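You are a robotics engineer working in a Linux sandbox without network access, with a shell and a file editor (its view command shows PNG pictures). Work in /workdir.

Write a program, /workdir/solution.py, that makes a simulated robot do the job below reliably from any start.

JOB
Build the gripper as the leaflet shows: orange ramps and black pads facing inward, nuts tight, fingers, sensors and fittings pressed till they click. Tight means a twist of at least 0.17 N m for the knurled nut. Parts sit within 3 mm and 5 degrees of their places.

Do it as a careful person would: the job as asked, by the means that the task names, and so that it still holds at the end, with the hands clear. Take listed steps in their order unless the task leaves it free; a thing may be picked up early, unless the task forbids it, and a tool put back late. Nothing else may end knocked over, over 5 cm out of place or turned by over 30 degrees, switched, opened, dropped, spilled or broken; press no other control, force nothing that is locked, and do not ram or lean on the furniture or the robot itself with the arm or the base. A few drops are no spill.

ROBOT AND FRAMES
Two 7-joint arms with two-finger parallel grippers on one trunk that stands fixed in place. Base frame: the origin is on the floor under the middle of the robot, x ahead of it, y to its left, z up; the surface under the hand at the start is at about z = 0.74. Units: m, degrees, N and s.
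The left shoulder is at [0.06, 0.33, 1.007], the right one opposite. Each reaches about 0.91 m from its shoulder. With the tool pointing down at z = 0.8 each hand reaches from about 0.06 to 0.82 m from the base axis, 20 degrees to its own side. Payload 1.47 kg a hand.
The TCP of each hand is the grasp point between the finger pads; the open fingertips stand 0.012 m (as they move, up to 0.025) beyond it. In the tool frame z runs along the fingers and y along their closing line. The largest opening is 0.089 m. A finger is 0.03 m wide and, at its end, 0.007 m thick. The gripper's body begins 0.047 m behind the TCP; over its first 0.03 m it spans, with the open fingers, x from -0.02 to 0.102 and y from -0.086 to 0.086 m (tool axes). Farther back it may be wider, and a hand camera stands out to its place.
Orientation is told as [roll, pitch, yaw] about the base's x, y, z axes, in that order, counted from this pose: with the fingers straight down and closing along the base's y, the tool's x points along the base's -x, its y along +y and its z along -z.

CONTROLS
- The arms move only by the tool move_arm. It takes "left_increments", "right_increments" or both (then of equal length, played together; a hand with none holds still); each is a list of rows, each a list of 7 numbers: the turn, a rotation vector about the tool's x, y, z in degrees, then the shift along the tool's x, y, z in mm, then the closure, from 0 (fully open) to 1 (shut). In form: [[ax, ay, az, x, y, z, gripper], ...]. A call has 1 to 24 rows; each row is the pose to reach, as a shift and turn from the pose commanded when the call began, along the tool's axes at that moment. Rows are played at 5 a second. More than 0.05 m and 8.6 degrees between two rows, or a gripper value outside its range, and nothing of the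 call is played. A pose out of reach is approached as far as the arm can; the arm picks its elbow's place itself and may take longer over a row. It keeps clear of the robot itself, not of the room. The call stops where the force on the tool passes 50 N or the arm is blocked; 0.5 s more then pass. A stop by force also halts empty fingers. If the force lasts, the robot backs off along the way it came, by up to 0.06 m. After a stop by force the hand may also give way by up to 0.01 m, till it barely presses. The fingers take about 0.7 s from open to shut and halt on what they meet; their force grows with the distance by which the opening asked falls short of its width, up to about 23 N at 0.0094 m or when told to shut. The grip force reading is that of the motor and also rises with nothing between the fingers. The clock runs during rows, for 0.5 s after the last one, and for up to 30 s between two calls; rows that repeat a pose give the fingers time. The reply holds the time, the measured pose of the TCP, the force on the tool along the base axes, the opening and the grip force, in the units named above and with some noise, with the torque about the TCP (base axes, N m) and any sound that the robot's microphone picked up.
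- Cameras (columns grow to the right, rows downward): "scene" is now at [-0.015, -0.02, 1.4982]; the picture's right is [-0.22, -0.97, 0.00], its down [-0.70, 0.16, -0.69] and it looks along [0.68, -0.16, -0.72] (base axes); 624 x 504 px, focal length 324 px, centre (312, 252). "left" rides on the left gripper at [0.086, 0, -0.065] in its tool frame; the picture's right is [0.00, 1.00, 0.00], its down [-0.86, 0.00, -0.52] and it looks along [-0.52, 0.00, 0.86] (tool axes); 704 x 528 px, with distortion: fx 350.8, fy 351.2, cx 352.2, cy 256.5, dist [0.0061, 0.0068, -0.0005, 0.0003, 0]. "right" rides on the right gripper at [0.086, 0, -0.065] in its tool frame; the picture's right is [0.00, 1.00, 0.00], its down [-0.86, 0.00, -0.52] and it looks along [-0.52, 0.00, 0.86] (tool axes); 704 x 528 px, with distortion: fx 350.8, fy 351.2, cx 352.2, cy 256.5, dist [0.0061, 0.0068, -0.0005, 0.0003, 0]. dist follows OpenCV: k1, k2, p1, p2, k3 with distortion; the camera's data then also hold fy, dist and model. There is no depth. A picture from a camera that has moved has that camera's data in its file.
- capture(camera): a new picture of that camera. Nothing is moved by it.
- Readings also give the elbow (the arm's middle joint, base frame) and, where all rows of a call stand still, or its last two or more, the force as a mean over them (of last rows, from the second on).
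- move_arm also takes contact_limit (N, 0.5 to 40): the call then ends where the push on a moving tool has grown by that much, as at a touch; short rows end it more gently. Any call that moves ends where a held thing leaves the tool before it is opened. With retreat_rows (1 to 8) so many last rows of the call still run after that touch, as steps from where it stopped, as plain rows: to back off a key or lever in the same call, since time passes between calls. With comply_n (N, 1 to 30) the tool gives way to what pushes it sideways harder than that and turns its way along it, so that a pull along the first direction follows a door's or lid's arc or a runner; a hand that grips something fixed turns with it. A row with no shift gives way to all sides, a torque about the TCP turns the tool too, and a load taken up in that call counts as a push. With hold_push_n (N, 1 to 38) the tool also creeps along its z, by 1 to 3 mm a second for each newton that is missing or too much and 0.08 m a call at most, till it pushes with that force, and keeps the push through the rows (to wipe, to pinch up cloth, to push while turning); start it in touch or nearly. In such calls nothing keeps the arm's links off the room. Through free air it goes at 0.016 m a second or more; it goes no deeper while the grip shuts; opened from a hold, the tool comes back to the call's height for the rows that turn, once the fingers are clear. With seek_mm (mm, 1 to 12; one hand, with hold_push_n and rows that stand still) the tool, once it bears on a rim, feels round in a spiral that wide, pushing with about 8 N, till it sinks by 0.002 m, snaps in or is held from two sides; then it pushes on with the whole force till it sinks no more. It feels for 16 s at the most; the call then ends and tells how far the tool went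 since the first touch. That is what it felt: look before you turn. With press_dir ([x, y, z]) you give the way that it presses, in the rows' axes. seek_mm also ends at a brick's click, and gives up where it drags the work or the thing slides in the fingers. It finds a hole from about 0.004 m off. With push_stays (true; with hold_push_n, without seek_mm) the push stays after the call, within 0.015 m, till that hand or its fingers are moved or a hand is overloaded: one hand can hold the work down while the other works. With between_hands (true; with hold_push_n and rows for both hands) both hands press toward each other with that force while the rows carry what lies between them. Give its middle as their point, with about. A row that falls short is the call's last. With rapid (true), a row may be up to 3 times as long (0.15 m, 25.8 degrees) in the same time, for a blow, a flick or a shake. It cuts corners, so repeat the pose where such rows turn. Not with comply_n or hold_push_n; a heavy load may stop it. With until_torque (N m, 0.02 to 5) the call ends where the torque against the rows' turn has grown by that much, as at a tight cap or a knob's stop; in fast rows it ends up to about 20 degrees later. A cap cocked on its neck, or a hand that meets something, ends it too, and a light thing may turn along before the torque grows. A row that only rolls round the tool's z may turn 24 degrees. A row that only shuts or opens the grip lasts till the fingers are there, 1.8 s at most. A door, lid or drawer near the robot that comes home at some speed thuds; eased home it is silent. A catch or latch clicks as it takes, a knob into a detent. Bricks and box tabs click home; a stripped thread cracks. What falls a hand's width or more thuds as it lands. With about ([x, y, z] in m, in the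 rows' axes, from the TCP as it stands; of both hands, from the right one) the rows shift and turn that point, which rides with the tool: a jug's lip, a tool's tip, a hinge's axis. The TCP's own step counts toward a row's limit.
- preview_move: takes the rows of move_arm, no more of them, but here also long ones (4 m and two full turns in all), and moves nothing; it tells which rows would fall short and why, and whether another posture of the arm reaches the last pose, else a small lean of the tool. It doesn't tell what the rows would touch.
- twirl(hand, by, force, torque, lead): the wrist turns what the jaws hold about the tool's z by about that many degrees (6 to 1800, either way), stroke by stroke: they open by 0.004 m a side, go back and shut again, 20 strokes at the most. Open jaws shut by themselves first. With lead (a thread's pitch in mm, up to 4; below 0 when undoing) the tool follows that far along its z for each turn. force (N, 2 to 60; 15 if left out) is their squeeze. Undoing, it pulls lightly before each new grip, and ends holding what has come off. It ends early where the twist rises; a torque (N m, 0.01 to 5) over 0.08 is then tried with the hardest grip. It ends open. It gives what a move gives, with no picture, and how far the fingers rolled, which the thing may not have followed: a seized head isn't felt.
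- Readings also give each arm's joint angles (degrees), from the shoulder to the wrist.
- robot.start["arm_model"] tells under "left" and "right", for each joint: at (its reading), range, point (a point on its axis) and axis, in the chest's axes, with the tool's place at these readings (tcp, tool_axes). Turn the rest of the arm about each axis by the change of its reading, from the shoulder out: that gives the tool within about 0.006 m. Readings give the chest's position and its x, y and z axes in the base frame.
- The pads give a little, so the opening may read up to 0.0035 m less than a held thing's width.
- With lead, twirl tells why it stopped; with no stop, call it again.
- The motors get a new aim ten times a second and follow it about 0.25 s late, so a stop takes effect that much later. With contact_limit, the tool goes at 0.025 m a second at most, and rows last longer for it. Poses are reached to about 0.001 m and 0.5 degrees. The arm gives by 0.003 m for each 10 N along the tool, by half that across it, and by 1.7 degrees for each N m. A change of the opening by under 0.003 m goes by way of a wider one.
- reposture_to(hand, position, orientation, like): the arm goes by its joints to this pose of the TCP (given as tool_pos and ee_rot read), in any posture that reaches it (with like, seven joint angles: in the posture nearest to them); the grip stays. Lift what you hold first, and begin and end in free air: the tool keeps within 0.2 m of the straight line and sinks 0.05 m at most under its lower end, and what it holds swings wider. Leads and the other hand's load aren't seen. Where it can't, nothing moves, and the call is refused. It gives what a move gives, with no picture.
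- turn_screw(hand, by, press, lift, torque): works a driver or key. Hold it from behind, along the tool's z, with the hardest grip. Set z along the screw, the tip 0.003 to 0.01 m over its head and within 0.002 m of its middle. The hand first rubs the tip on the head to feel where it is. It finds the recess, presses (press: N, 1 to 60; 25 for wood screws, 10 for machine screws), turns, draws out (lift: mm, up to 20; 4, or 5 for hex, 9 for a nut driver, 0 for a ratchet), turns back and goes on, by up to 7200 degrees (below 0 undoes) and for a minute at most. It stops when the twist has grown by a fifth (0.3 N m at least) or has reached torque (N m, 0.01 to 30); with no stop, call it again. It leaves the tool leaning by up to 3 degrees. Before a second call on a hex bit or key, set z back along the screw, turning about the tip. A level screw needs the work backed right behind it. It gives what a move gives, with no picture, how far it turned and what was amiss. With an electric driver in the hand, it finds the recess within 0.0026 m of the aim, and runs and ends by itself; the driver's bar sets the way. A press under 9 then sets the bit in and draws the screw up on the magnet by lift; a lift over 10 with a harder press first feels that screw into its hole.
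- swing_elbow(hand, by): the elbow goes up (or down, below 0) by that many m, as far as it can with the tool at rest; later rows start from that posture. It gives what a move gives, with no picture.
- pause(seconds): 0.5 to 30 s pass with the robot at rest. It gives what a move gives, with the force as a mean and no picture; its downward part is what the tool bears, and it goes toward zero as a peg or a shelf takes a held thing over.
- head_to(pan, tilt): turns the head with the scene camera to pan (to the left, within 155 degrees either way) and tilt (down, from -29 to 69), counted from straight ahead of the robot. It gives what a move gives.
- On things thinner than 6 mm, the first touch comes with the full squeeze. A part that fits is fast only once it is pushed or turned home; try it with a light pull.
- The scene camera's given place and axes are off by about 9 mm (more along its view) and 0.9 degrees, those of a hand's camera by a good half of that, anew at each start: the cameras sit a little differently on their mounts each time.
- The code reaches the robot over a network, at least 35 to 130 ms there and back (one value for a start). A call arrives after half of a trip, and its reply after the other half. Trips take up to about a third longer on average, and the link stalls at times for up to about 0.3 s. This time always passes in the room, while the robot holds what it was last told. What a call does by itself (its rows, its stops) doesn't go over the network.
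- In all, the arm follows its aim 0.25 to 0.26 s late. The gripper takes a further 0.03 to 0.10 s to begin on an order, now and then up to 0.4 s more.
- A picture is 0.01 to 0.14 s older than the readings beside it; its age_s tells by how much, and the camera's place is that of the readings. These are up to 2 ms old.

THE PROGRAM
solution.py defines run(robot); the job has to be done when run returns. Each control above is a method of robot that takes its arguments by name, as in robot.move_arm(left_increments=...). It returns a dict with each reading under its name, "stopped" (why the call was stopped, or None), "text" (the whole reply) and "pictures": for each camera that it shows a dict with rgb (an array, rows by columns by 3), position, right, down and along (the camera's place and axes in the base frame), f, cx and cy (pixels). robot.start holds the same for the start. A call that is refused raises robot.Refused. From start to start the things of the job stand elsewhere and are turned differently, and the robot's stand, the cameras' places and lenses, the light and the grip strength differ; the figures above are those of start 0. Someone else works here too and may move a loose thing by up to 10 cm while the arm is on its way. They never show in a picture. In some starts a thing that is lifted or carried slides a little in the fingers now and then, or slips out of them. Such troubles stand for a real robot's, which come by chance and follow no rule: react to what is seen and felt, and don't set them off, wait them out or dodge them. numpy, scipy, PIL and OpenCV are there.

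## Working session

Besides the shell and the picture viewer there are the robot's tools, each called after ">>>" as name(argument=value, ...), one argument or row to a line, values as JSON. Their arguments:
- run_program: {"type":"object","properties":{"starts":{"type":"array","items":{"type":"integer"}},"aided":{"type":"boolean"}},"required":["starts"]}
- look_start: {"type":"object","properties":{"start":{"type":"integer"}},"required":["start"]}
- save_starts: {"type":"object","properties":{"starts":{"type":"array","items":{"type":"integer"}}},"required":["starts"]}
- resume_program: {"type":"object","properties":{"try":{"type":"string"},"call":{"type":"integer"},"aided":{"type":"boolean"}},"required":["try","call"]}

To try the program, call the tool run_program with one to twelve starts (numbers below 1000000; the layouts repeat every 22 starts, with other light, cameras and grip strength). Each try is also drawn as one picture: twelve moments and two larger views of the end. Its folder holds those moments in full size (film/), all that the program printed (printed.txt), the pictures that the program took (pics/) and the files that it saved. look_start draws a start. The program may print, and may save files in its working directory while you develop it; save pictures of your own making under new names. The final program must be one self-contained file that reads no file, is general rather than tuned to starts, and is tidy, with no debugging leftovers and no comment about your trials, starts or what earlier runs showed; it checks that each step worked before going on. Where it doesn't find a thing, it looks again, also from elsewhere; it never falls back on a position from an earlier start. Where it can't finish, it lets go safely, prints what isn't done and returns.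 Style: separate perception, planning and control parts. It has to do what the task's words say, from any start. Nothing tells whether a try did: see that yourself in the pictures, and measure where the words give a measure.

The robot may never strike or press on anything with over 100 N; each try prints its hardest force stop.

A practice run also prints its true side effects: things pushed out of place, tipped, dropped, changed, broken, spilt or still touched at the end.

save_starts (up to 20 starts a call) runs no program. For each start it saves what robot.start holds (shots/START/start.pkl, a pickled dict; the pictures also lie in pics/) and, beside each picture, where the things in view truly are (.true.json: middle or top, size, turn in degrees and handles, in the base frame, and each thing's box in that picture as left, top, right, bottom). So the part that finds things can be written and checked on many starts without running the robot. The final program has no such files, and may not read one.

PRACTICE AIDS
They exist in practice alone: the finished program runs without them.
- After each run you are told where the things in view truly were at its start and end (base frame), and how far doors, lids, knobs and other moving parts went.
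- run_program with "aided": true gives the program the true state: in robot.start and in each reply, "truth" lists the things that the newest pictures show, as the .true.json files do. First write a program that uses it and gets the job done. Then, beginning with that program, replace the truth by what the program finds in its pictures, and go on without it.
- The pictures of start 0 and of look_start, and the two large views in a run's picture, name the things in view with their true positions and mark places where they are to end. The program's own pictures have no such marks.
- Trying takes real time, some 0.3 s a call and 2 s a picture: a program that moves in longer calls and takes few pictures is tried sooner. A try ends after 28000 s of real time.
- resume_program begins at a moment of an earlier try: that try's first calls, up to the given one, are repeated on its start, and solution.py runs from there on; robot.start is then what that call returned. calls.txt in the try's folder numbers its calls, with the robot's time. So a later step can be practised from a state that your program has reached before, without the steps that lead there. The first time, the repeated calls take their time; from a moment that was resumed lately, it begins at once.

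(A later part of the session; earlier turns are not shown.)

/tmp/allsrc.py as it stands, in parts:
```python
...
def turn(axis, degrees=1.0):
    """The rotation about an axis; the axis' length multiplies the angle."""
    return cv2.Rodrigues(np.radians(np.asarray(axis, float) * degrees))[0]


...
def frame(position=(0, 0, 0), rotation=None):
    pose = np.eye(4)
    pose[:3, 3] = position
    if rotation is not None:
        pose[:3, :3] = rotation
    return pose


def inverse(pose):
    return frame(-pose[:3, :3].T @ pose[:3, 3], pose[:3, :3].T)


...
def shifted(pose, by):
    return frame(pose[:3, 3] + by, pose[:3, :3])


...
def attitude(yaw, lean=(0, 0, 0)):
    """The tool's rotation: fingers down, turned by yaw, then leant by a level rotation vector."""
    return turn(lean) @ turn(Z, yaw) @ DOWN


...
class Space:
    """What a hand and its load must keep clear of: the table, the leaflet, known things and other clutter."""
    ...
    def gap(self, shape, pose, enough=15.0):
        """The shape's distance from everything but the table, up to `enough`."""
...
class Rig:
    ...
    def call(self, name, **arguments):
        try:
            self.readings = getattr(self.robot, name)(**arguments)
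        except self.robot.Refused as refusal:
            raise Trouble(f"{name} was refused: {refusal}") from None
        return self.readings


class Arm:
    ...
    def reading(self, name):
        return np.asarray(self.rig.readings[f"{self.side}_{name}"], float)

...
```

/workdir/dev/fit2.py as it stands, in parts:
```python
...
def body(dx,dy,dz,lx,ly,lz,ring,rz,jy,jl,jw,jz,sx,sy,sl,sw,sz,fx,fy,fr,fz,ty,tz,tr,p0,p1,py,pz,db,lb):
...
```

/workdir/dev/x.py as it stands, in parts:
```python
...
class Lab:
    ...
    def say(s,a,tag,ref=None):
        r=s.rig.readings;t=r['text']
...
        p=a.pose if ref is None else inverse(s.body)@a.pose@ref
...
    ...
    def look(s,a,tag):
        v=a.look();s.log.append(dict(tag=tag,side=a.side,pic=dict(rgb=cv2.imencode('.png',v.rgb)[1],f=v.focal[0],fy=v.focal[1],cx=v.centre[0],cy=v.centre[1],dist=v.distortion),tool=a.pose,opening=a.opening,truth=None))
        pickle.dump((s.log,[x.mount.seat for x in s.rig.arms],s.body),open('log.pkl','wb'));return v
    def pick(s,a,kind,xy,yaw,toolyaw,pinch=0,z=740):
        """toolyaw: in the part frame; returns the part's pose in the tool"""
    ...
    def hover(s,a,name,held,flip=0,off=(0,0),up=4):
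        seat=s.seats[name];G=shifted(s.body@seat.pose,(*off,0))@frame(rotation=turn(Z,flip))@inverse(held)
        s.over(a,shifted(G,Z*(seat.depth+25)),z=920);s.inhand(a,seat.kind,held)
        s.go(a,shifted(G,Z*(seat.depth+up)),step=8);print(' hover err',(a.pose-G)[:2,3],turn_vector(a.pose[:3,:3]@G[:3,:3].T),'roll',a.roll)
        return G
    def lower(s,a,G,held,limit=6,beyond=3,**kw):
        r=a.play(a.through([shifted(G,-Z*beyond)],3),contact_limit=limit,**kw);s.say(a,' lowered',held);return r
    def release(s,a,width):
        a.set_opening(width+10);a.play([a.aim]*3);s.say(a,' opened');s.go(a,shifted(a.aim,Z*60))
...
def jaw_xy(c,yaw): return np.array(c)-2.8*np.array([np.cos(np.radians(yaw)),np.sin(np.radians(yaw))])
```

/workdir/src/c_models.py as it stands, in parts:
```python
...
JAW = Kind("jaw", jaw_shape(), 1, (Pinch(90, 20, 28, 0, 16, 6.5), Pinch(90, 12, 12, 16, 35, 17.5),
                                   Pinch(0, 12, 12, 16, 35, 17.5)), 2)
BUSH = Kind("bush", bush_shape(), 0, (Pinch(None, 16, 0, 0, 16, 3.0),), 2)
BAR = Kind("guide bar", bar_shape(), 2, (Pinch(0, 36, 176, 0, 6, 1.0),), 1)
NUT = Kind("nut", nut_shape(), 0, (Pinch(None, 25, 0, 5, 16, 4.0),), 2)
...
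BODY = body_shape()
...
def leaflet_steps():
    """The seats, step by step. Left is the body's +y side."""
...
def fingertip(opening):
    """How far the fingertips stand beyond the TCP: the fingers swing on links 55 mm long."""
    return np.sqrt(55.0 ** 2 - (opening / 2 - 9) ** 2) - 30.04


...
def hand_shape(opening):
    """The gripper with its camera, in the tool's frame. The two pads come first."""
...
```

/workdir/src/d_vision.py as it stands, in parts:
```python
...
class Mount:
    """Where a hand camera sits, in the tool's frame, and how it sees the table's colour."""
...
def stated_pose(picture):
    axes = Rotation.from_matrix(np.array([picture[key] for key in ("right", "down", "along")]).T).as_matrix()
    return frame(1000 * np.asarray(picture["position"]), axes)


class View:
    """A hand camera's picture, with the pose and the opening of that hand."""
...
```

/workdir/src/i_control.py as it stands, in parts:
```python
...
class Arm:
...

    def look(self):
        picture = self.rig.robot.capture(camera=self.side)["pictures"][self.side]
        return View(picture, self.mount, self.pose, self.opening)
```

```bash
cd /workdir; cat dev/lib.py dev/det.py dev/s1.py dev/x.py dev/seat7.py dev/x1.py build.sh; ls dev runs
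```

```text
import glob,pickle,os,sys
_src=''.join(open(f).read() for f in sorted(glob.glob('/workdir/src/*.py')))
open('/tmp/allsrc.py','w').write(_src)
exec(compile(_src,'/tmp/allsrc.py','exec'))
def draw(view,items,scale=3,box_=None,gamma=.8,pad=15):
    lines=[outline(view,s,inverse(view.pose)@p) for s,p in items]
    allp=np.vstack([l.pixels for l in lines]+[np.zeros((0,2))])
    if box_ is None:
        if not len(allp): allp=np.array([[300,200.],[400,300]])
        c=(allp.min(0)+allp.max(0))/2;h=(allp.max(0)-allp.min(0)).max()/2+pad;box_=(c[0]-h,c[1]-h,c[0]+h,c[1]+h)
    if scale>20: scale=scale/(box_[2]-box_[0])
    M=np.array([[-scale,0,scale*box_[2]],[0,-scale,scale*box_[3]]],float)
    im=cv2.warpAffine(np.ascontiguousarray(view.rgb[...,::-1]),M,(int(round((box_[2]-box_[0])*scale)),int(round((box_[3]-box_[1])*scale))),flags=cv2.INTER_CUBIC)
    im=(255*(im/255.)**gamma).astype('u1')
    for p in allp@M[:,:2].T+M[:,2]: cv2.circle(im,(int(p[0]*16),int(p[1]*16)),16,(255,0,255),-1,cv2.LINE_AA,4)
    return im
def grid(ims,n=4):
    ims=list(ims)
    while len(ims)%n: ims.append(np.zeros_like(ims[0]))
    return np.vstack([np.hstack(ims[i:i+n]) for i in range(0,len(ims),n)])
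np.set_printoptions(precision=2,suppress=True,linewidth=160)
def tool_of(r,side): return frame(1000*np.array(r[side+'_tool_pos']),Rotation.from_euler('xyz',r[side+'_ee_rot'],degrees=True).as_matrix()@DOWN)
def start_view(d,side):
    T=tool_of(d,side);p=d['pictures'][side]
    return View(p,Mount(inverse(T)@stated_pose(p)),T,d[side+'_grip_width']*1000)
def load_log(path):
    log,seats,body=pickle.load(open(path,'rb'))
    mounts=dict(left=Mount(seats[0]),right=Mount(seats[1]));views=[]
    for e in log:
        v=View({**e['pic'],'rgb':cv2.imdecode(e['pic']['rgb'],1)},mounts[e['side']],e['tool'],e['opening']);v.tag=e['tag'];v.side=e['side'];v.truth=e['truth'];views.append(v)
    return views,mounts,body
NAMES={'brass piston':PISTON,'guide bar':BAR,'sliding jaw':JAW,'spacer bush':BUSH,'gripper finger':FINGER,'knurled nut':NUT,'jaw sensor':SENSOR,'blue air fitting':BLUE_FITTING,'red air fitting':RED_FITTING}
def true_parts(views):
    th={}
    for v in views:
        for t in v.truth or []:
            if t['name'] in NAMES:
                c=np.array(t['centre'])*1000
                if not any(n==t['name'] and np.linalg.norm(c-np.array(k))<5 for n,k in th): th[(t['name'],tuple(c))]=t
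    out=[]
    for (n,c),t in th.items():
        k=NAMES[n];yaw=t['yaw']+(180 if k in(JAW,FINGER) else 90)
        R=turn(Z,yaw);out.append((k,frame(np.array(c)-R@k.shape.middle,R),t['tilt']))
        if k is not BAR: out[-1][1][2,3]=740
    return out
def dataset(path):
    views,mounts,body=load_log(path)
    B,ok=calibrate(views,find_body(views[0],740)[0]);return views,B
import time
exec(open('/workdir/dev/lib.py').read())
for f in sys.argv[1:]:
    views,B=dataset(f);T=true_parts(views);t=time.time()
    for m in {v.mount for v in views}: m.table_tint,m.table_brightness=table_colour([v for v in views if v.mount is m],B)
    ev=Evidence(views,[(BODY,B)]);G=Ground(ev,B);ev.confine(G);found=find_parts(ev,G);cl=G.clutter(ev,ev.known)
    out=[];used=set()
    for k,P,tilt in T:
        c=[(np.linalg.norm(p.middle-carry(P,k.shape.middle)),i) for i,(s,p) in enumerate(found) if p.kind is k]
        if not c or min(c)[0]>10: out.append(f'MISS {k.name}');continue
        d,i=min(c);used.add(i);s,p=found[i];dy=wrapped(bearing(p.pose[:,1])-bearing(P[:,1]),360/k.symmetry) if k.symmetry else 0
        tl=angle_between(p.pose[:3,2],Z)
        out.append(f"{k.name[:3]} {s:.2f}"+(f" !d{d:.1f} y{dy:.0f} t{tl:.0f}/{tilt}" if d>1.3 or abs(dy)>2 or abs(tl-tilt)>1.5 else ''))
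    print(f[9:17],f'{time.time()-t:.0f}s',', '.join(out),'| extra',[(p.kind.name,round(s,2),(p.middle-B[:3,3]).round().tolist()) for i,(s,p) in enumerate(found) if i not in used])
    im=np.stack([(G.inset>0)*90]*3,-1).astype('u1');ix=lambda p:tuple(np.clip(np.rint((p-G.grid[0,0])[:,:2]/CELL).astype(int),0,np.array(im.shape[:2])-1).T)
    for l in G.leaflets: im[ix(l.wires[l.wires[:,2]<G.z+1])]=(0,255,255)
    for sh,P in ev.known: im[ix(carry(P,sh.wires))]=(255,160,0)
    im[ix(cl)]=np.c_[cl[:,2]*0,(cl[:,2]-G.z)*4,cl[:,2]*0+255];cv2.imwrite('/tmp/map_'+f[14:17]+'.png',im[::-1,::-1])
    pickle.dump((B,[(KINDS.index(p.kind),p.pose) for s,p in found if s>.55],G.inset,[l.points for l in G.leaflets],cl),open('dev/scene_'+f[14:17]+'.pkl','wb'))

import pickle
def run(robot):
    rig=Rig(robot);log=[]
    left,right=rig.arms
    def snap(arm,tag):
        c=robot.capture(camera=arm.side);p=c['pictures'][arm.side]
        log.append(dict(tag=tag,side=arm.side,pic={**p,'rgb':cv2.imencode('.png',p['rgb'])[1]},tool=arm.pose,opening=arm.opening,truth=c.get('truth'),joints=arm.reading('joint angles')))
        return View(p,arm.mount,arm.pose,arm.opening)
    def park(arm):
        s=arm.reach.sign
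        arm.go([frame((330,-s*450,1020),attitude(-s*90))])
    table=740;hand=[(hand_shape(89),np.eye(4))]
    park(left)
    right.go([frame((500,-80,1000),attitude(-15))])
    body,sup=find_body(snap(right,'first'),table)
    views=[]
    for arm in (right,left):
        s=arm.reach.sign
        space=Space(table+90,body[0,3]+180+36)
        for tag,t,h,sl,d in [('wide',(-110,-130,0),0,15,290),('near',(-15,0,54),-10,40,190),('wide',(-40,-230,0),-60,25,290),('near',(-15,0,54),-90,5,180),('wide',(70,-130,0),-170,20,270),('near',(-15,0,54),-180,35,180),('near',(-15,0,54),-270,5,180),('wide',(0,-130,0),-270,30,280)]:
            target=body[:3,3]+np.array(t)*(1,s,1)
            pose=next(viewpoints(arm.reach,space,target,s*h,sl,d))
            r=route(arm.reach,space,hand,arm.aim,pose,arm.roll)
            try: arm.go(r or [pose])
            except Trouble as e: print('TROUBLE',e,rig.readings['text'][-300:])
            y,l=yaw_and_lean(pose[:3,:3])
            if r is None: print(arm.side,tag,r and len(r),pose[:3,3].round(),round(y),l.round(),'roll',round(arm.reach.roll(pose)),'st',round(arm.reach.stretch(pose)),arm.reading('joint angles').round(),(arm.pose-pose)[:3,3].round(1))
            v=snap(arm,tag)
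            views.append(v)
        park(arm)
    seats=[a.mount.seat for a in rig.arms]
    pickle.dump((log,seats,body),open('log.pkl','wb'))
    body,ok=calibrate(views,body)
    print(body[:3,3].round(2),round(bearing(body[:,0]),2),list(ok.values()))

import pickle,re
np.set_printoptions(precision=2,suppress=True,linewidth=200)
class Lab:
    def __init__(s,robot):
        s.robot=robot
        if 'arm_model' not in robot.start:
            robot.start['arm_model']={'left':{'point':[[.06,.33,0]]},'right':{'point':[[.06,-.33,0]]}}
            robot.start['pictures']={k:dict(right=X,down=Y,along=Z,position=X) for k in('left','right')}
        s.rig=Rig(robot);s.L,s.R=s.rig.arms;s.body=frame((630,-140,740));s.log=[]
        for a in s.rig.arms: a.mount.seat=np.array(SEATS[a.side])
        s.seats={x.name:x for st in leaflet_steps() for x in st}
    def say(s,a,tag,ref=None):
        r=s.rig.readings;t=r['text']
        extra=[l for l in t.split('\n') if not re.match(r'(stop|time|left_|right_|chest|head pan|left joints|right joints|truth)',l)]
        p=a.pose if ref is None else inverse(s.body)@a.pose@ref
        print(f"{tag}: t={r['time']} p={p[:3,3]} F={a.reading('ft_force')} M={a.reading('moment')} w={a.opening:.1f} g={a.reading('grip_force')} stop={(r['stopped'] or '')[:90]} {' / '.join(extra)[:400]}")
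    def go(s,a,*w,step=40):
        assert all(a.reach.stretch(p)<649 for p in w),[a.reach.stretch(p) for p in w]
        a.go(list(w),step)
    def over(s,a,p,z=900):
        s.go(a,shifted(a.aim,Z*max(0,z-a.aim[2,3])),shifted(p,Z*max(0,z-p[2,3])),p)
    def park(s,a):
        g=a.reach.sign;s.over(a,frame((330,-g*450,1020),attitude(-g*90)))
    def look(s,a,tag):
        v=a.look();s.log.append(dict(tag=tag,side=a.side,pic=dict(rgb=cv2.imencode('.png',v.rgb)[1],f=v.focal[0],fy=v.focal[1],cx=v.centre[0],cy=v.centre[1],dist=v.distortion),tool=a.pose,opening=a.opening,truth=None))
        pickle.dump((s.log,[x.mount.seat for x in s.rig.arms],s.body),open('log.pkl','wb'));return v
    def pick(s,a,kind,xy,yaw,toolyaw,pinch=0,z=740):
        """toolyaw: in the part frame; returns the part's pose in the tool"""
        pn=kind.pinches[pinch];P=frame((*xy,z),turn(Z,yaw))
        H=frame((0,0,pn.tips+fingertip(pn.width)),attitude(toolyaw))
        a.set_opening(60);s.over(a,shifted(P@H,Z*65))
        v=s.look(a,'hover '+kind.name)
        n=3 if kind.symmetry else 2
        st=lambda x:np.r_[x[:2],0,0,0,x[2] if n==3 else 0]
        x,c,sup=fit_edges(kind.shape,[v],lambda x,v:inverse(v.pose)@nudged(P,st(x)),(2,2,3)[:n],[(BODY,s.body)])
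        P=nudged(P,st(x));print(kind.name,'seen',x,round(sup,2),'roll',a.roll)
        a.set_opening(pn.width+10);s.go(a,shifted(P@H,Z*20));s.go(a,P@H,step=8)
        print(' at grasp err',(a.pose-P@H)[:3,3],turn_vector(a.pose[:3,:3]@(P@H)[:3,:3].T))
        a.set_opening(0);a.play([a.aim]*4);s.say(a,' shut')
        held=inverse(a.pose)@P;print(' held',held[:3,3]);held=frame((held[0,3],0,held[2,3]),inverse(H)[:3,:3])
        s.go(a,shifted(a.aim,Z*60));s.say(a,' lifted')
        return held
    def inhand(s,a,kind,held):
        v=s.look(a,'held '+kind.name)
        st=lambda x:np.r_[x[:3],0,x[3],0]
        x,c,sup=fit_edges(kind.shape,[v],lambda x,v:inverse(v.mount.seat)@nudged(held,st(x)),(2,1,2,3),[(BODY,s.body)]*0)
        print(' in hand',x,np.sqrt(np.diag(c)),round(sup,2));return v
    def hover(s,a,name,held,flip=0,off=(0,0),up=4):
        seat=s.seats[name];G=shifted(s.body@seat.pose,(*off,0))@frame(rotation=turn(Z,flip))@inverse(held)
        s.over(a,shifted(G,Z*(seat.depth+25)),z=920);s.inhand(a,seat.kind,held)
        s.go(a,shifted(G,Z*(seat.depth+up)),step=8);print(' hover err',(a.pose-G)[:2,3],turn_vector(a.pose[:3,:3]@G[:3,:3].T),'roll',a.roll)
        return G
    def lower(s,a,G,held,limit=6,beyond=3,**kw):
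        r=a.play(a.through([shifted(G,-Z*beyond)],3),contact_limit=limit,**kw);s.say(a,' lowered',held);return r
    def release(s,a,width):
        a.set_opening(width+10);a.play([a.aim]*3);s.say(a,' opened');s.go(a,shifted(a.aim,Z*60))
    def put(s,a,held,xy,yaw,width):
        G=frame((*xy,740),turn(Z,yaw))@inverse(held);s.over(a,shifted(G,Z*6));s.lower(a,G,held);s.release(a,width)
def jaw_xy(c,yaw): return np.array(c)-2.8*np.array([np.cos(np.radians(yaw)),np.sin(np.radians(yaw))])

SEATS={'left': [[0.005498, -0.851423, -0.52445, 89.911429], [0.999978, 0.002802, 0.005935, 0.752374], [-0.003584, -0.524471, 0.851421, -71.004178], [0.0, 0.0, 0.0, 1.0]], 'right': [[0.000377, -0.855526, -0.517759, 91.922128], [0.999998, 0.001256, -0.001347, -0.068619], [0.001802, -0.517758, 0.855525, -71.000107], [0.0, 0.0, 0.0, 1.0]]}
def run(robot):
    s=Lab(robot);L,R=s.L,s.R
    s.park(R)
    h=s.pick(L,PISTON,(476,85),0,180)
    s.put(L,h,(420,-40),0,22);s.park(L);h=s.pick(R,PISTON,(420,-40),0,180);G=s.hover(R,'piston',h);s.lower(R,G,h);s.release(R,22);s.park(R)
    h=s.pick(L,JAW,jaw_xy((683,8),203),203,-90,pinch=2)
    s.put(L,h,(420,-40),-90,12);s.park(L);h=s.pick(R,JAW,(420,-40),-90,-90,pinch=2);G=s.hover(R,'left jaw',h,);s.lower(R,G,h);s.release(R,12)
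    h=s.pick(R,JAW,jaw_xy((526,-357),237),237,0)
    G=s.hover(R,'right jaw',h);s.lower(R,G,h);s.release(R,20)
    h=s.pick(R,BUSH,(550,-224),0,-90)
    G=s.hover(R,'right bush',h);s.lower(R,G,h);s.release(R,16)
    s.park(R)
    h=s.pick(L,BUSH,(678,-50),0,180)
    G=s.hover(L,'left bush',h);s.lower(L,G,h);s.release(L,16)
    s.park(L)
    h=s.pick(R,BAR,(478,-128),-9,-90,z=754)
    G=s.hover(R,'guide bar',h);s.lower(R,G,h);s.release(R,36)
    s.look(R,'end')
    h=s.pick(R,NUT,(701,-141),0,-90)
    G=s.hover(R,'right nut',h);s.lower(R,G,h)
#!/bin/bash
# build.sh [extra files]: concatenates src/*.py and the extras into solution.py
cd /workdir; cat src/*.py "$@" > solution.py; python -c "import ast;ast.parse(open('solution.py').read())"; wc -l solution.py
dev:
base.py
bodies0.pkl
c7.npy
cal7.pkl
cal7b.pkl
colours.pkl
crops.py
det.py
e1.py
e2.py
e3.py
e4.py
fit1.py
fit2.py
fit3.py
fit4.py
layouts.pkl
lib.py
pfit.py
rough.py
s1.py
scene_110.pkl
scene_111.pkl
scene_112.pkl
scene_113.pkl
scene_123.pkl
scene_124.pkl
scene_126.pkl
scene_127.pkl
scene_130.pkl
scene_131.pkl
seat7.py
up.py
x.py
x1.py

runs:
002_start1
004_start1
005_start7
006_start7
007_start7
008_start7
009_start7
010_start7
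011_start7
012_start110
012_start111
012_start112
012_start113
012_start123
012_start124
012_start126
012_start127
012_start130
012_start131
```

View /workdir/start0/pics/000_scene.png

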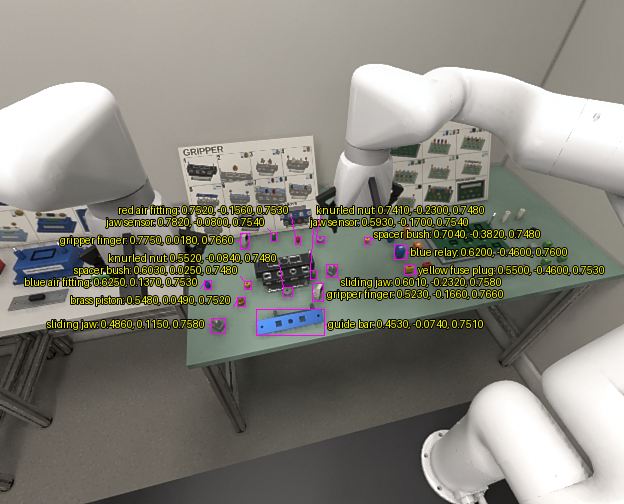

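```bash
cd /workdir; cat runs/011_start7/printed.txt | cut -c1-260 | tail -50; tail -12 runs/011_start7/calls.txt | cut -c1-200; python - <<'E'
import pickle
L=pickle.load(open('dev/layouts.pkl','rb'))
print(type(L)); 
x=L[7]
print(x if not isinstance(x,(list,tuple)) else (x[0],[ (t['name'],t['centre'],t.get('yaw'),t.get('tilt')) for t in x[1]]))
E
```

```text
 at grasp err [-0.12 -0.1   0.12] [ 0.26 -0.11 -0.23]
 shut: t=64.2 p=[685.4   8.3 782.6] F=[ 0.6 -0.1  0.6] M=[0.01 0.07 0.02] w=12.1 g=24.6 stop= 
 held [-0.11 -0.19 42.6 ]
 lifted: t=65.6 p=[685.4   8.1 842.7] F=[ 0.1 -0.2 -1.4] M=[-0.03 -0.02  0.02] w=12.1 g=24.7 stop= 
 lowered: t=71.2 p=[-209.48   99.55   -0.1 ] F=[-0.1 -0.2 -0.3] M=[ 0.    0.   -0.01] w=12.1 g=25.2 stop=stopped in row 4 (left hand): the force on the tool changed by as much as was asked; the c 
 opened: t=72.7 p=[420.2 -40.1 782.3] F=[-0.1 -0.8 -0.1] M=[ 0.01 -0.02  0.02] w=22.2 g=0.1 stop= 
jaw seen [ 0.74 -0.22 -0.47] 0.81 roll 40.4
 at grasp err [-1.34 -0.88 -0.88] [-0.1   0.2  -0.13]
 shut: t=87.8 p=[419.4 -41.  781.6] F=[-0.1 -0.1 -0.7] M=[ 0.    0.02 -0.02] w=0.0 g=20.7 stop= 
 held [ 1.47 -0.87 41.59]
 lifted: t=89.3 p=[419.6 -40.5 841. ] F=[-0.3 -0.8 -0.3] M=[-0.05 -0.01 -0.02] w=0.0 g=19.7 stop= 
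 in hand [-0.25 -0.13 -0.27 -0.44] [0.87 0.23 1.25 1.52] 0.41
 hover err [-0.63 -0.1 ] [-0.2  0.  -0.1] roll 21.8
 lowered: t=95.9 p=[-0.7  31.45 48.2 ] F=[ 0.2  0.2 -0.5] M=[0.   0.01 0.  ] w=0.0 g=20.3 stop= 
 opened: t=97.3 p=[ 628.  -108.4  830. ] F=[-0.9 -0.2  0.3] M=[0.   0.02 0.01] w=22.0 g=0.1 stop= 
jaw seen [ 0.24 -0.06 -0.  ] 0.76 roll -60.1
 at grasp err [-0.06 -0.88 -0.35] [0. 0. 0.]
 shut: t=107.0 p=[ 527.7 -355.6  771.2] F=[0.7 0.5 0.9] M=[ 0.02  0.02 -0.03] w=19.9 g=24.9 stop= 
 held [ 0.77 -0.43 31.2 ]
 lifted: t=108.5 p=[ 527.7 -355.2  831.4] F=[-0.1 -0.2 -0.9] M=[-0.03  0.    0.02] w=19.9 g=25.2 stop= 
 in hand [-0.56  0.01  0.32 -0.67] [0.44 0.06 0.5  0.78] 0.79
 hover err [-0.2  -0.17] [-0.   0.2  0.2] roll 102.8
 lowered: t=118.9 p=[  0.09 -32.37  52.2 ] F=[-0.3 -0.5  0.4] M=[-0.03  0.03  0.01] w=19.9 g=24.7 stop=stopped in row 5 (right hand): the force on the tool changed by as much as was asked; the  
 opened: t=120.4 p=[ 629.7 -171.6  823.1] F=[ 0.4  0.2 -0.5] M=[ 0.   -0.02 -0.01] w=30.5 g=0.0 stop= 
bush seen [-0.35  0.5 ] 0.96 roll -73.2
 at grasp err [-0.75 -0.6   0.25] [-0.2  0.  -0.2]
 shut: t=133.8 p=[ 548.9 -224.1  768.3] F=[0.2 0.1 0.2] M=[0.   0.01 0.01] w=16.2 g=24.8 stop= 
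 held [ 0.71  0.74 28.3 ]
 lifted: t=135.3 p=[ 549.2 -224.1  828. ] F=[0.1 0.7 0. ] M=[0.   0.03 0.02] w=16.2 g=24.6 stop= 
 in hand [-0.35  0.06  0.21  0.44] [0.75 0.17 0.74 0.94] 0.95
 hover err [-0.3   0.31] [-0.2  0.  -0.2] roll -73.3
 lowered: t=143.3 p=[  0.55 -76.19  51.8 ] F=[-1.3  0.7  4.6] M=[ 0.    0.06 -0.02] w=16.2 g=24.7 stop= 
 opened: t=145.2 p=[ 630.4 -216.9  820.1] F=[0.6 0.3 0.3] M=[-0.02  0.02  0.  ] w=25.7 g=0.1 stop= 
Traceback (most recent call last):
  File "solution.py", line 916, in run
    h=s.pick(L,BUSH,(678,-50),0,180)
  File "solution.py", line 875, in pick
    a.set_opening(60);s.over(a,shifted(P@H,Z*65))
                      ~~~~~~^^^^^^^^^^^^^^^^^^^^^
  File "solution.py", line 865, in over
    s.go(a,shifted(a.aim,Z*max(0,z-a.aim[2,3])),shifted(p,Z*max(0,z-p[2,3])),p)
    ~~~~^^^^^^^^^^^^^^^^^^^^^^^^^^^^^^^^^^^^^^^^^^^^^^^^^^^^^^^^^^^^^^^^^^^^^^^
  File "solution.py", line 862, in go
    assert all(a.reach.stretch(p)<649 for p in w),[a.reach.stretch(p) for p in w]
           ~~~^^^^^^^^^^^^^^^^^^^^^^^^^^^^^^^^^^^
AssertionError: [np.float64(340.0751412823454), np.float64(664.1428603679442), np.float64(653.3051155511247)]
65 129.0 s capture
66 130.5 s move_arm
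67 132.2 s move_arm
68 133.8 s move_arm
69 135.3 s move_arm
70 138.0 s move_arm
71 138.1 s capture
72 139.8 s move_arm
73 143.3 s move_arm
74 145.2 s move_arm
75 146.6 s move_arm
76 150.1 s move_arm
<class 'dict'>
(array([ 630., -140.]), [('brass piston', [0.476, 0.085, 0.752], 53.0, 0), ('guide bar', [0.478, -0.128, 0.757], -99.0, 0), ('sliding jaw', [0.683, 0.008, 0.758], 23.0, 0), ('spacer bush', [0.678, -0.05, 0.748], -141.0, 0), ('sliding jaw', [0.526, -0.357, 0.758], 57.0, 0), ('spacer bush', [0.55, -0.224, 0.748], -173.0, 0), ('gripper finger', [0.75, -0.122, 0.766], -70.0, 0), ('knurled nut', [0.462, 0.024, 0.748], -131.0, 0), ('jaw sensor', [0.547, -0.112, 0.754], -86.0, 0), ('blue air fitting', [0.508, 0.038, 0.753], 49.0, 0), ('gripper finger', [0.742, -0.332, 0.766], -166.0, 0), ('knurled nut', [0.701, -0.141, 0.748], 100.0, 0), ('jaw sensor', [0.689, -0.302, 0.754], 63.0, 0), ('red air fitting', [0.501, -0.255, 0.753], 40.0, 0)])
```

```bash
cd /workdir; ls runs/011_start7; cat runs/011_start7/*.txt | grep -i -n "jaw" | cut -c1-220 | tail; cat runs/011_start7/printed.txt | head -22 | cut -c1-200
```

```text
calls.txt
film
film.png
log.pkl
pics
printed.txt
solution.py
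93:jaw seen [-0.06 -0.79  0.13] 0.62 roll -51.4
100:jaw seen [ 0.74 -0.22 -0.47] 0.81 roll 40.4
109:jaw seen [ 0.24 -0.06 -0.  ] 0.76 roll -60.1
piston seen [-0.18  0.13] 0.78 roll 26.1
 at grasp err [ 0.08 -0.43 -0.32] [-0.1  0.2  0. ]
 shut: t=16.0 p=[476.   84.7 771. ] F=[-0.7 -0.8  0.4] M=[0.02 0.   0.01] w=22.1 g=25.0 stop= 
 held [-0.24 -0.54 31.  ]
 lifted: t=17.4 p=[476.9  85.2 831.7] F=[ 0.3 -0.5 -1.7] M=[-0.01  0.02  0.  ] w=22.1 g=24.5 stop= 
 lowered: t=21.9 p=[-210.78   98.69   -0.1 ] F=[-0.1 -0.3  0.1] M=[0.06 0.02 0.03] w=22.1 g=24.4 stop=stopped in row 3 (left hand): the force on the tool changed by as much as was asked; the c 
 opened: t=23.4 p=[419.5 -40.9 770.8] F=[ 0.6 -0.4 -0.2] M=[-0.02  0.02  0.03] w=31.5 g=0.0 stop= 
piston seen [-0.08 -1.13] 0.84 roll 36.2
 at grasp err [-0.42  0.73  0.28] [ 0.  -0.1  0.1]
 shut: t=38.7 p=[420.  -40.3 772.1] F=[-0.2 -0.8  0.2] M=[-0.01  0.01  0.  ] w=22.2 g=24.8 stop= 
 held [-0.14  0.88 32.1 ]
 lifted: t=40.2 p=[419.5 -40.6 831.3] F=[ 0.7 -0.1 -1. ] M=[ 0.02  0.03 -0.03] w=22.2 g=24.9 stop= 
 in hand [-1.9   0.05  1.69 -0.08] [0.65 0.1  0.67 0.99] 0.84
 hover err [0.36 0.  ] [ 0.  -0.1  0.1] roll 9.4
 lowered: t=46.9 p=[ 0.37 -0.04 51.9 ] F=[-0.1 -1.3  5.4] M=[-0.02  0.01 -0.01] w=22.2 g=25.3 stop= 
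 opened: t=48.8 p=[ 630.4 -140.1  824.1] F=[-1.1 -0.4  0. ] M=[-0.01  0.    0.01] w=31.3 g=0.0 stop= 
jaw seen [-0.06 -0.79  0.13] 0.62 roll -51.4
 at grasp err [-0.12 -0.1   0.12] [ 0.26 -0.11 -0.23]
 shut: t=64.2 p=[685.4   8.3 782.6] F=[ 0.6 -0.1  0.6] M=[0.01 0.07 0.02] w=12.1 g=24.6 stop= 
 held [-0.11 -0.19 42.6 ]
 lifted: t=65.6 p=[685.4   8.1 842.7] F=[ 0.1 -0.2 -1.4] M=[-0.03 -0.02  0.02] w=12.1 g=24.7 stop= 
 lowered: t=71.2 p=[-209.48   99.55   -0.1 ] F=[-0.1 -0.2 -0.3] M=[ 0.    0.   -0.01] w=12.1 g=25.2 stop=stopped in row 4 (left hand): the force on the tool changed by as much as was asked; the c 
```

View /workdir/runs/011_start7/film.png

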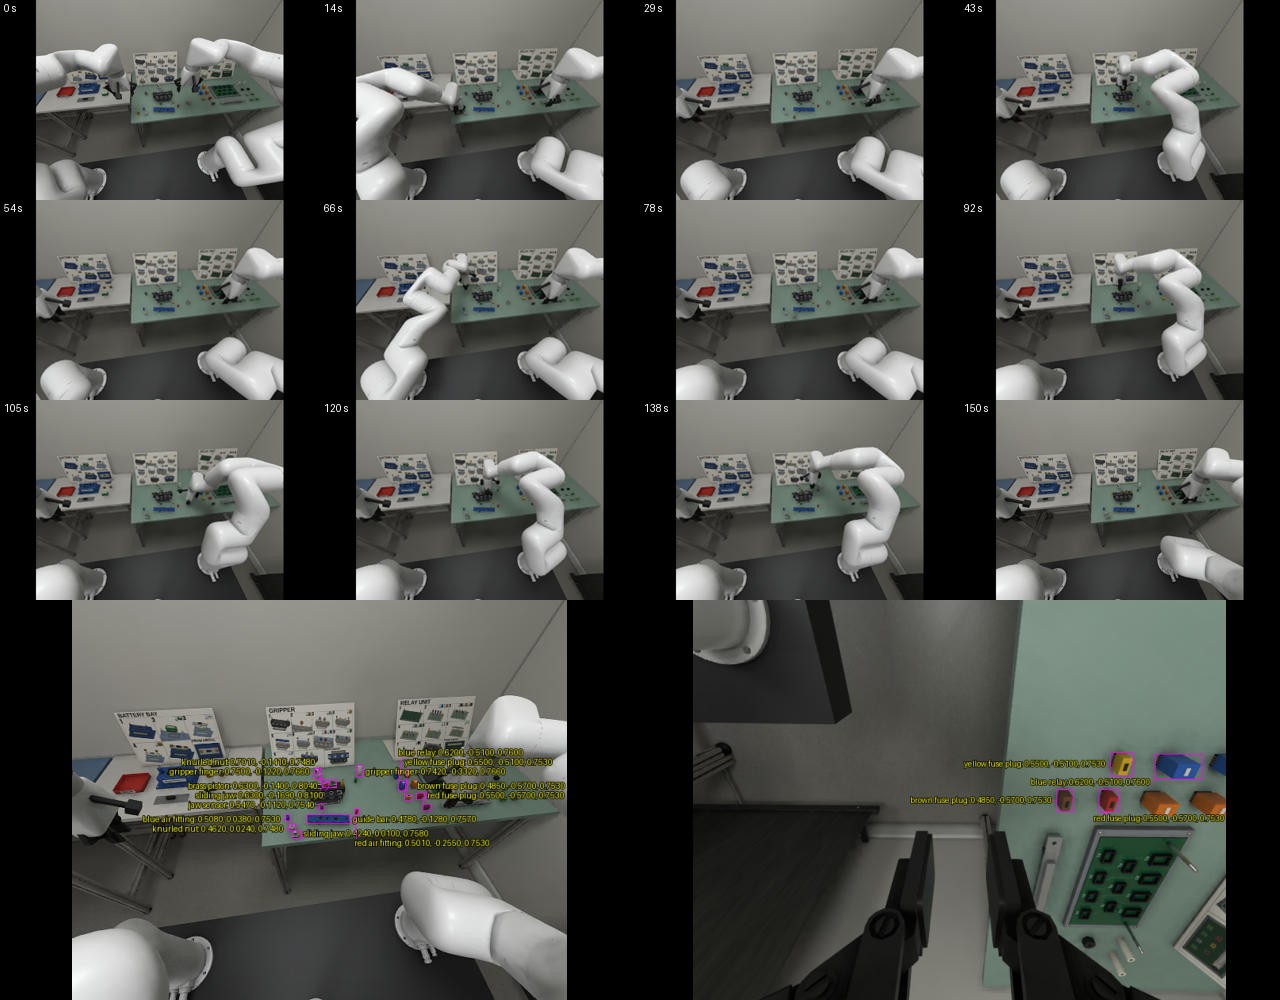

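```bash
cd /workdir; cat > dev/x2.py <<'E'
def run(robot):
    s=Lab(robot);L,R=s.L,s.R
    T=robot.capture(camera='scene').get('truth') or []
    print([(t['name'],t['centre'],t['yaw']) for t in T if 'jaw' in t['name']])
    j=[t for t in T if t['name']=='sliding jaw' and t['centre'][0]<.5][0]
    yaw=j['yaw']+180
    h=s.pick(R,JAW,jaw_xy(np.array(j['centre'][:2])*1000,yaw),yaw,-90,pinch=2);G=s.hover(R,'left jaw',h,);s.lower(R,G,h);s.release(R,12)
    h=s.pick(R,BUSH,(678,-50),0,-90)
    G=s.hover(R,'left bush',h);s.lower(R,G,h);s.release(R,16)
    h=s.pick(R,BAR,(478,-128),-9,-90,z=754)
    G=s.hover(R,'guide bar',h);s.lower(R,G,h);s.release(R,36)
    s.look(R,'end')
    h=s.pick(R,NUT,(701,-141),0,-90)
    G=s.hover(R,'right nut',h);s.lower(R,G,h)
    print(h)
E
./build.sh dev/seat7.py dev/x.py dev/x2.py
```

```text
1232 solution.py
```

>>> resume_program(
  try="011_start7",
  call=76,
  aided=true,
)

```text
start 7: the program crashed; ended at 150 s after 0 calls; force stops 0; side effects: none; picture: runs/013_start7/film.png
truly, at the start (base frame, m): brass piston middle [0.476, 0.085, 0.752], turned 53.0 degrees; guide bar middle [0.478, -0.128, 0.757], turned -99.0 degrees; sliding jaw middle [0.683, 0.008, 0.758], turned 23.0 degrees; spacer bush middle [0.678, -0.05, 0.748], turned -141.0 degrees; sliding jaw middle [0.526, -0.357, 0.758], turned 57.0 degrees; spacer bush middle [0.55, -0.224, 0.748], turned -173.0 degrees; gripper finger middle [0.75, -0.122, 0.766], turned -70.0 degrees; knurled nut middle [0.462, 0.024, 0.748], turned -131.0 degrees; jaw sensor middle [0.547, -0.112, 0.754], turned -86.0 degrees; blue air fitting middle [0.508, 0.038, 0.753], turned 49.0 degrees; gripper finger middle [0.742, -0.332, 0.766], turned -166.0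 degrees; knurled nut middle [0.701, -0.141, 0.748], turned 100.0 degrees; jaw sensor middle [0.689, -0.302, 0.754], turned 63.0 degrees; red air fitting middle [0.501, -0.255, 0.753], turned 40.0 degrees; yellow fuse plug middle [0.55, -0.51, 0.753], turned -90.0 degrees; blue relay middle [0.62, -0.51, 0.76], turned -90.0 degrees
truly, at the end (base frame, m): brass piston middle [0.63, -0.14, 0.804], turned 53.0 degrees; guide bar middle [0.478, -0.128, 0.757], turned -99.0 degrees; sliding jaw middle [0.424, 0.01, 0.758], turned 90.0 degrees; spacer bush middle [0.678, -0.05, 0.748], turned -141.0 degrees; sliding jaw middle [0.63, -0.169, 0.81], turned -90.0 degrees; spacer bush middle [0.63, -0.216, 0.8], turned -172.0 degrees; gripper finger middle [0.75, -0.122, 0.766], turned -70.0 degrees; knurled nut middle [0.462, 0.024, 0.748], turned -131.0 degrees; jaw sensor middle [0.547, -0.112, 0.754], turned -86.0 degrees; blue air fitting middle [0.508, 0.038, 0.753], turned 49.0 degrees; gripper finger middle [0.742, -0.332, 0.766], turned -166.0 degrees; knurled nut middle [0.701, -0.141, 0.748], turned 100.0 degrees; jaw sensor middle [0.689, -0.302, 0.754], turned 63.0 degrees; red air fitting middle [0.501, -0.255, 0.753], turned 40.0 degrees; brown fuse plug middle [0.485, -0.57, 0.753], turned -90.0 degrees; yellow fuse plug middle [0.55, -0.51, 0.753], turned -90.0 degrees
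Traceback (most recent call last):
  File "solution.py", line 1219, in run
    s=Lab(robot);L,R=s.L,s.R
  File "solution.py", line 1167, in __init__
    s.rig=Rig(robot);s.L,s.R=s.rig.arms;s.body=frame((630,-140,740));s.log=[]
          ~~~^^^^^^^
  File "solution.py", line 1077, in __init__
    self.arms = [Arm(self, side) for side in ("left", "right")]
                 ~~~^^^^^^^^^^^^
  File "solution.py", line 1096, in __init__
    self.mount = Mount(inverse(self.pose) @ stated_pose(start["pictures"][side]))
                                                        ~~~~~~~~~~~~~~~~~^^^^^^
KeyError: 'left'
```

```bash
cd /workdir; python - <<'E'
s=open('src/i_control.py').read()
s=s.replace('''        self.mount = Mount(inverse(self.pose) @ stated_pose(start["pictures"][side]))
''','''        self.mount = Mount(inverse(self.pose) @ stated_pose(self.picture()))
''')
s=s.replace('''    def look(self):
        picture = self.rig.robot.capture(camera=self.side)["pictures"][self.side]
        return View(picture, self.mount, self.pose, self.opening)''','''    def picture(self):
        return self.rig.robot.capture(camera=self.side)["pictures"][self.side]

    def look(self):
        return View(self.picture(), self.mount, self.pose, self.opening)''')
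open('src/i_control.py','w').write(s)
E
./build.sh dev/seat7.py dev/x.py dev/x2.py
```

```text
1234 solution.py
```

>>> resume_program(
  try="011_start7",
  call=76,
  aided=true,
)

```text
start 7: the program crashed; ended at 177 s after 18 calls; force stops 1, the hardest at 53 N; side effects: none; picture: runs/014_start7/film.png
truly, at the start (base frame, m): brass piston middle [0.476, 0.085, 0.752], turned 53.0 degrees; guide bar middle [0.478, -0.128, 0.757], turned -99.0 degrees; sliding jaw middle [0.683, 0.008, 0.758], turned 23.0 degrees; spacer bush middle [0.678, -0.05, 0.748], turned -141.0 degrees; sliding jaw middle [0.526, -0.357, 0.758], turned 57.0 degrees; spacer bush middle [0.55, -0.224, 0.748], turned -173.0 degrees; gripper finger middle [0.75, -0.122, 0.766], turned -70.0 degrees; knurled nut middle [0.462, 0.024, 0.748], turned -131.0 degrees; jaw sensor middle [0.547, -0.112, 0.754], turned -86.0 degrees; blue air fitting middle [0.508, 0.038, 0.753], turned 49.0 degrees; gripper finger middle [0.742, -0.332, 0.766], turned -166.0 degrees; knurled nut middle [0.701, -0.141, 0.748], turned 100.0 degrees; jaw sensor middle [0.689, -0.302, 0.754], turned 63.0 degrees; red air fitting middle [0.501, -0.255, 0.753], turned 40.0 degrees; yellow fuse plug middle [0.55, -0.51, 0.753], turned -90.0 degrees; blue relay middle [0.62, -0.51, 0.76], turned -90.0 degrees
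truly, at the end (base frame, m): brass piston middle [0.63, -0.14, 0.804], turned 53.0 degrees; guide bar middle [0.478, -0.128, 0.757], turned -99.0 degrees; sliding jaw middle [0.63, -0.111, 0.81], turned 90.0 degrees; spacer bush middle [0.678, -0.05, 0.748], turned -141.0 degrees; sliding jaw middle [0.63, -0.169, 0.81], turned -90.0 degrees; gripper finger middle [0.75, -0.122, 0.766], turned -70.0 degrees; knurled nut middle [0.462, 0.024, 0.748], turned -131.0 degrees; jaw sensor middle [0.547, -0.112, 0.754], turned -86.0 degrees; gripper finger middle [0.742, -0.332, 0.766], turned -166.0 degrees; knurled nut middle [0.701, -0.141, 0.748], turned 100.0 degrees; jaw sensor middle [0.689, -0.302, 0.754], turned 63.0 degrees; red air fitting middle [0.501, -0.255, 0.753], turned 40.0 degrees; gripper leaflet middle [0.907, -0.116, 0.873], turned -90.0 degrees; brass thumb nut middle [0.815, 0.35, 0.748], turned -90.0 degrees; green encoder battery middle [0.73, 0.39, 0.752], turned -90.0 degrees
[('sliding jaw', [0.424, 0.01, 0.758], 90.0), ('sliding jaw', [0.63, -0.169, 0.81], -90.0), ('jaw sensor', [0.547, -0.112, 0.754], -86.0)]
jaw seen [-0.03 -0.38  0.01] 0.79 roll 62.0
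 at grasp err [1.83 0.18 0.42] [ 0.    0.   -0.21]
 shut: t=160.3 p=[425.8  12.5 782.9] F=[-0.7  0.3  0.9] M=[0.   0.   0.01] w=12.0 g=24.9 stop= 
 held [-1.83  0.09 42.9 ]
 lifted: t=161.8 p=[425.5  12.4 842.9] F=[ 0.4 -0.3 -0.9] M=[-0.02 -0.05 -0.01] w=12.0 g=24.8 stop= 
 in hand [-0.13  0.06 -0.16 -1.51] [0.52 0.14 0.78 0.76] 0.78
 hover err [ 0.57 -1.  ] [ 0.   0.  -0.2] roll 40.7
 lowered: t=168.4 p=[ 0.4  32.13 55.  ] F=[-1.  -0.3 -0.6] M=[-0.05  0.01 -0.03] w=12.0 g=25.2 stop=stopped in row 5 (right hand): the force on the tool changed by as much as was asked; the  
 opened: t=169.9 p=[ 633. -108.  838.] F=[-0.7 -0.3  0.4] M=[ 0.02 -0.01  0.03] w=22.5 g=0.0 stop= 
bush seen [-0.06 -0.05] 1.0 roll -45.9
Traceback (most recent call last):
  File "solution.py", line 1227, in run
    h=s.pick(R,BUSH,(678,-50),0,-90)
  File "solution.py", line 1197, in pick
    a.set_opening(pn.width+10);s.go(a,shifted(P@H,Z*20));s.go(a,P@H,step=8)
                               ~~~~^^^^^^^^^^^^^^^^^^^^^
  File "solution.py", line 1179, in go
    a.go(list(w),step)
    ~~~~^^^^^^^^^^^^^^
  File "solution.py", line 1145, in go
    self.play(self.through(waypoints, step) + [waypoints[-1]] * 2)
    ~~~~~~~~~^^^^^^^^^^^^^^^^^^^^^^^^^^^^^^^^^^^^^^^^^^^^^^^^^^^^^
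  File "solution.py", line 1128, in play
    raise Trouble(f"the {self.side} hand was held up: {reply['stopped'] or 'out of reach'}")
<run_path>.Trouble: the right hand was held up: stopped in row 4 (right hand): the force on the tool passed its limit at 53 N (the readings are from after the stop); the commanded pose is now the measured one
```

```bash
cd /workdir; cat runs/014_start7/calls.txt | tail -20; cat >> dev/x.py <<'E'
def check(s,kind,xy,yaw,toolyaw,pinch=0,z=740):
    pn=kind.pinches[pinch];G=frame((*xy,z),turn(Z,yaw))@frame((0,0,pn.tips+fingertip(pn.width)),attitude(toolyaw))
    sp=Space(740,850,[(BODY,s.body)]+[(x.kind.shape,s.body@x.pose) for st in leaflet_steps()[:5] for x in st])
    g=min(sp.gap(hand_shape(int(pn.width+10)),shifted(G,Z*h)) for h in range(0,70,10));print('clearance',kind.name,round(g,1));assert g>2
_p=Lab.pick
Lab.pick=lambda s,a,*x,**k:(check(s,*x,**k),_p(s,a,*x,**k))[1]
E
cat > dev/x2.py <<'E'
def run(robot):
    s=Lab(robot);L,R=s.L,s.R
    h=s.pick(R,BUSH,(678,-50),0,180)
    G=s.hover(R,'left bush',h);s.lower(R,G,h);s.release(R,16)
    h=s.pick(R,BAR,(478,-128),-9,-90,z=754)
    G=s.hover(R,'guide bar',h);s.lower(R,G,h);s.release(R,36)
    s.look(R,'end')
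    h=s.pick(R,NUT,(701,-141),0,180)
    G=s.hover(R,'right nut',h);s.lower(R,G,h)
    print(h.round(3).tolist())
E
./build.sh dev/seat7.py dev/x.py dev/x2.py
```

```text
75 146.6 s move_arm
76 150.1 s move_arm
77 150.2 s capture
78 150.4 s capture
79 150.5 s capture
80 155.2 s move_arm
81 155.3 s capture
82 156.8 s move_arm
83 158.5 s move_arm
84 160.3 s move_arm
85 161.8 s move_arm
86 164.8 s move_arm
87 164.9 s capture
88 166.7 s move_arm
89 168.4 s move_arm
90 169.9 s move_arm
91 171.3 s move_arm
92 175.4 s move_arm
93 175.6 s capture
94 176.9 s move_arm
1235 solution.py
```

>>> resume_program(
  try="014_start7",
  call=91,
  aided=true,
)

```text
start 7: the program ran to its end; ended at 229 s after 37 calls; force stops 0; side effects: gr nut1 is still touched; picture: runs/015_start7/film.png
truly, at the start (base frame, m): brass piston middle [0.476, 0.085, 0.752], turned 53.0 degrees; guide bar middle [0.478, -0.128, 0.757], turned -99.0 degrees; sliding jaw middle [0.683, 0.008, 0.758], turned 23.0 degrees; spacer bush middle [0.678, -0.05, 0.748], turned -141.0 degrees; sliding jaw middle [0.526, -0.357, 0.758], turned 57.0 degrees; spacer bush middle [0.55, -0.224, 0.748], turned -173.0 degrees; gripper finger middle [0.75, -0.122, 0.766], turned -70.0 degrees; knurled nut middle [0.462, 0.024, 0.748], turned -131.0 degrees; jaw sensor middle [0.547, -0.112, 0.754], turned -86.0 degrees; blue air fitting middle [0.508, 0.038, 0.753], turned 49.0 degrees; gripper finger middle [0.742, -0.332, 0.766], turned -166.0 degrees; knurled nut middle [0.701, -0.141, 0.748], turned 100.0 degrees; jaw sensor middle [0.689, -0.302, 0.754], turned 63.0 degrees; red air fitting middle [0.501, -0.255, 0.753], turned 40.0 degrees; yellow fuse plug middle [0.55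, -0.51, 0.753], turned -90.0 degrees; blue relay middle [0.62, -0.51, 0.76], turned -90.0 degrees
truly, at the end (base frame, m): brass piston middle [0.63, -0.14, 0.804], turned 53.0 degrees; guide bar middle [0.63, -0.14, 0.811], turned -90.0 degrees; sliding jaw middle [0.63, -0.111, 0.81], turned 90.0 degrees; sliding jaw middle [0.63, -0.169, 0.81], turned -90.0 degrees; spacer bush middle [0.63, -0.216, 0.8], turned -172.0 degrees; gripper finger middle [0.75, -0.122, 0.766], turned -70.0 degrees; knurled nut middle [0.462, 0.024, 0.748], turned -131.0 degrees; jaw sensor middle [0.547, -0.112, 0.754], turned -86.0 degrees; blue air fitting middle [0.508, 0.038, 0.753], turned 49.0 degrees; gripper finger middle [0.742, -0.332, 0.766], turned -166.0 degrees; knurled nut middle [0.63, -0.216, 0.828], turned 101.0 degrees; jaw sensor middle [0.689, -0.302, 0.754], turned 63.0 degrees; red air fitting middle [0.501, -0.255, 0.753], turned 40.0 degrees; gripper leaflet middle [0.907, -0.116, 0.873], turned -90.0 degrees; blue relay middle [0.62, -0.51, 0.76], turned -90.0 degrees; blue relay middle [0.695, -0.51, 0.76], turned -90.0 degrees
clearance bush 4.0
bush seen [-0.04  0.11] 0.97 roll 40.2
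 at grasp err [-0.26 -0.41  1.25] [ 0.  -0.1  0.2]
 shut: t=178.9 p=[677.6 -50.2 769.2] F=[ 0.7 -0.6 -0.7] M=[0.   0.03 0.02] w=16.0 g=25.1 stop= 
 held [ 0.31 -0.3  29.2 ]
 lifted: t=180.4 p=[678.1 -50.3 829.7] F=[ 0.2 -0.1  0.3] M=[0.   0.03 0.01] w=16.0 g=24.6 stop= 
 in hand [-0.26  0.06  0.27  0.3 ] [0.79 0.16 0.78 1.  ] 0.99
 hover err [ 0.01 -0.5 ] [ 0.  -0.1  0.2] roll 42.7
 lowered: t=188.0 p=[-0.04 76.   51.8 ] F=[-1.2 -1.   4.1] M=[-0.06  0.02 -0.02] w=16.0 g=25.2 stop= 
 opened: t=189.4 p=[629.4 -63.9 819.5] F=[-0.7 -0.3  0.4] M=[ 0.02 -0.01  0.03] w=26.1 g=0.0 stop= 
clearance guide bar 15.0
guide bar seen [ 0.33 -0.14 -0.08] 0.91 roll -28.3
 at grasp err [-0.33  0.34  0.48] [ 0.11  0.08 -0.12]
 shut: t=199.7 p=[ 478.1 -127.9  779.8] F=[0.6 0.4 0.2] M=[-0.03  0.02  0.01] w=36.0 g=24.5 stop= 
 held [-0.25  0.31 25.8 ]
 lifted: t=201.2 p=[ 477.9 -128.4  839.3] F=[-0.6  0.4 -0.8] M=[0.01 0.   0.03] w=36.0 g=24.8 stop= 
 in hand [-0.32  0.05  0.89 -0.38] [0.09 0.05 0.14 0.11] 0.94
 hover err [ 0.1  -0.05] [ 0.2 -0.2 -0. ] roll -46.4
 lowered: t=208.9 p=[ 0.19  0.25 68.1 ] F=[-0.5 -0.5  0.5] M=[-0.01 -0.01  0.01] w=36.0 g=25.1 stop=stopped in row 10 (right hand): the force on the tool changed by as much as was asked; the 
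 opened: t=210.6 p=[ 630.1 -139.5  833.9] F=[-0.2  0.7  0. ] M=[-0.02  0.05 -0.01] w=45.4 g=0.3 stop= 
clearance nut 11.5
nut seen [ 0.4  -0.36] 0.78 roll 32.1
 at grasp err [-0.5  -0.24 -0.45] [ 0.2  0.1 -0. ]
 shut: t=221.2 p=[ 700.9 -141.5  768.4] F=[-0.3 -0.3 -0.6] M=[ 0.02  0.03 -0.01] w=24.4 g=24.9 stop= 
 held [ 0.55 -0.04 28.4 ]
 lifted: t=222.7 p=[ 701.2 -141.7  828.7] F=[0.1 0.6 0.4] M=[0.02 0.   0.01] w=24.4 g=25.4 stop= 
 in hand [-0.   -0.05  0.26  0.25] [0.85 0.14 0.7  0.85] 0.9
 hover err [-0.15  0.  ] [ 0.2  0.1 -0. ] roll 28.9
 lowered: t=228.9 p=[  0.25 -76.2   80.3 ] F=[-0.3 -0.4  0.2] M=[ 0.01 -0.01  0.  ] w=24.4 g=24.9 stop=stopped in row 5 (right hand): the force on the tool changed by as much as was asked; the  
[[1.0, -0.0, 0.0, 0.553], [-0.0, -1.0, 0.0, 0.0], [0.0, 0.0, -1.0, 28.399], [0.0, 0.0, 0.0, 1.0]]
```

```bash
cd /workdir; tail -2 runs/015_start7/calls.txt; cat > dev/x2.py <<'E'
def run(robot):
    s=Lab(robot);L,R=s.L,s.R
    h=np.array([[1.0, -0.0, 0.0, 0.553], [-0.0, -1.0, 0.0, 0.0], [0.0, 0.0, -1.0, 28.399], [0.0, 0.0, 0.0, 1.0]])
    for i in range(4):
        r=s.rig.call('twirl',hand='right',by=360,force=15,torque=0.25,lead=1)
        s.say(R,'twirl',h);print({k:v for k,v in r.items() if not k.startswith(('left','right','text','pict','truth','chest'))}, R.reading('ee_rot'),R.roll)
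        if i==0: print(r['text'])
        T=robot.capture(camera='right').get('truth') or []
        print([(t['name'],t['centre'],t['yaw']) for t in T if 'nut' in t['name']])
E
./build.sh dev/seat7.py dev/x.py dev/x2.py
```

```text
127 227.2 s move_arm
128 228.9 s move_arm
1234 solution.py
```

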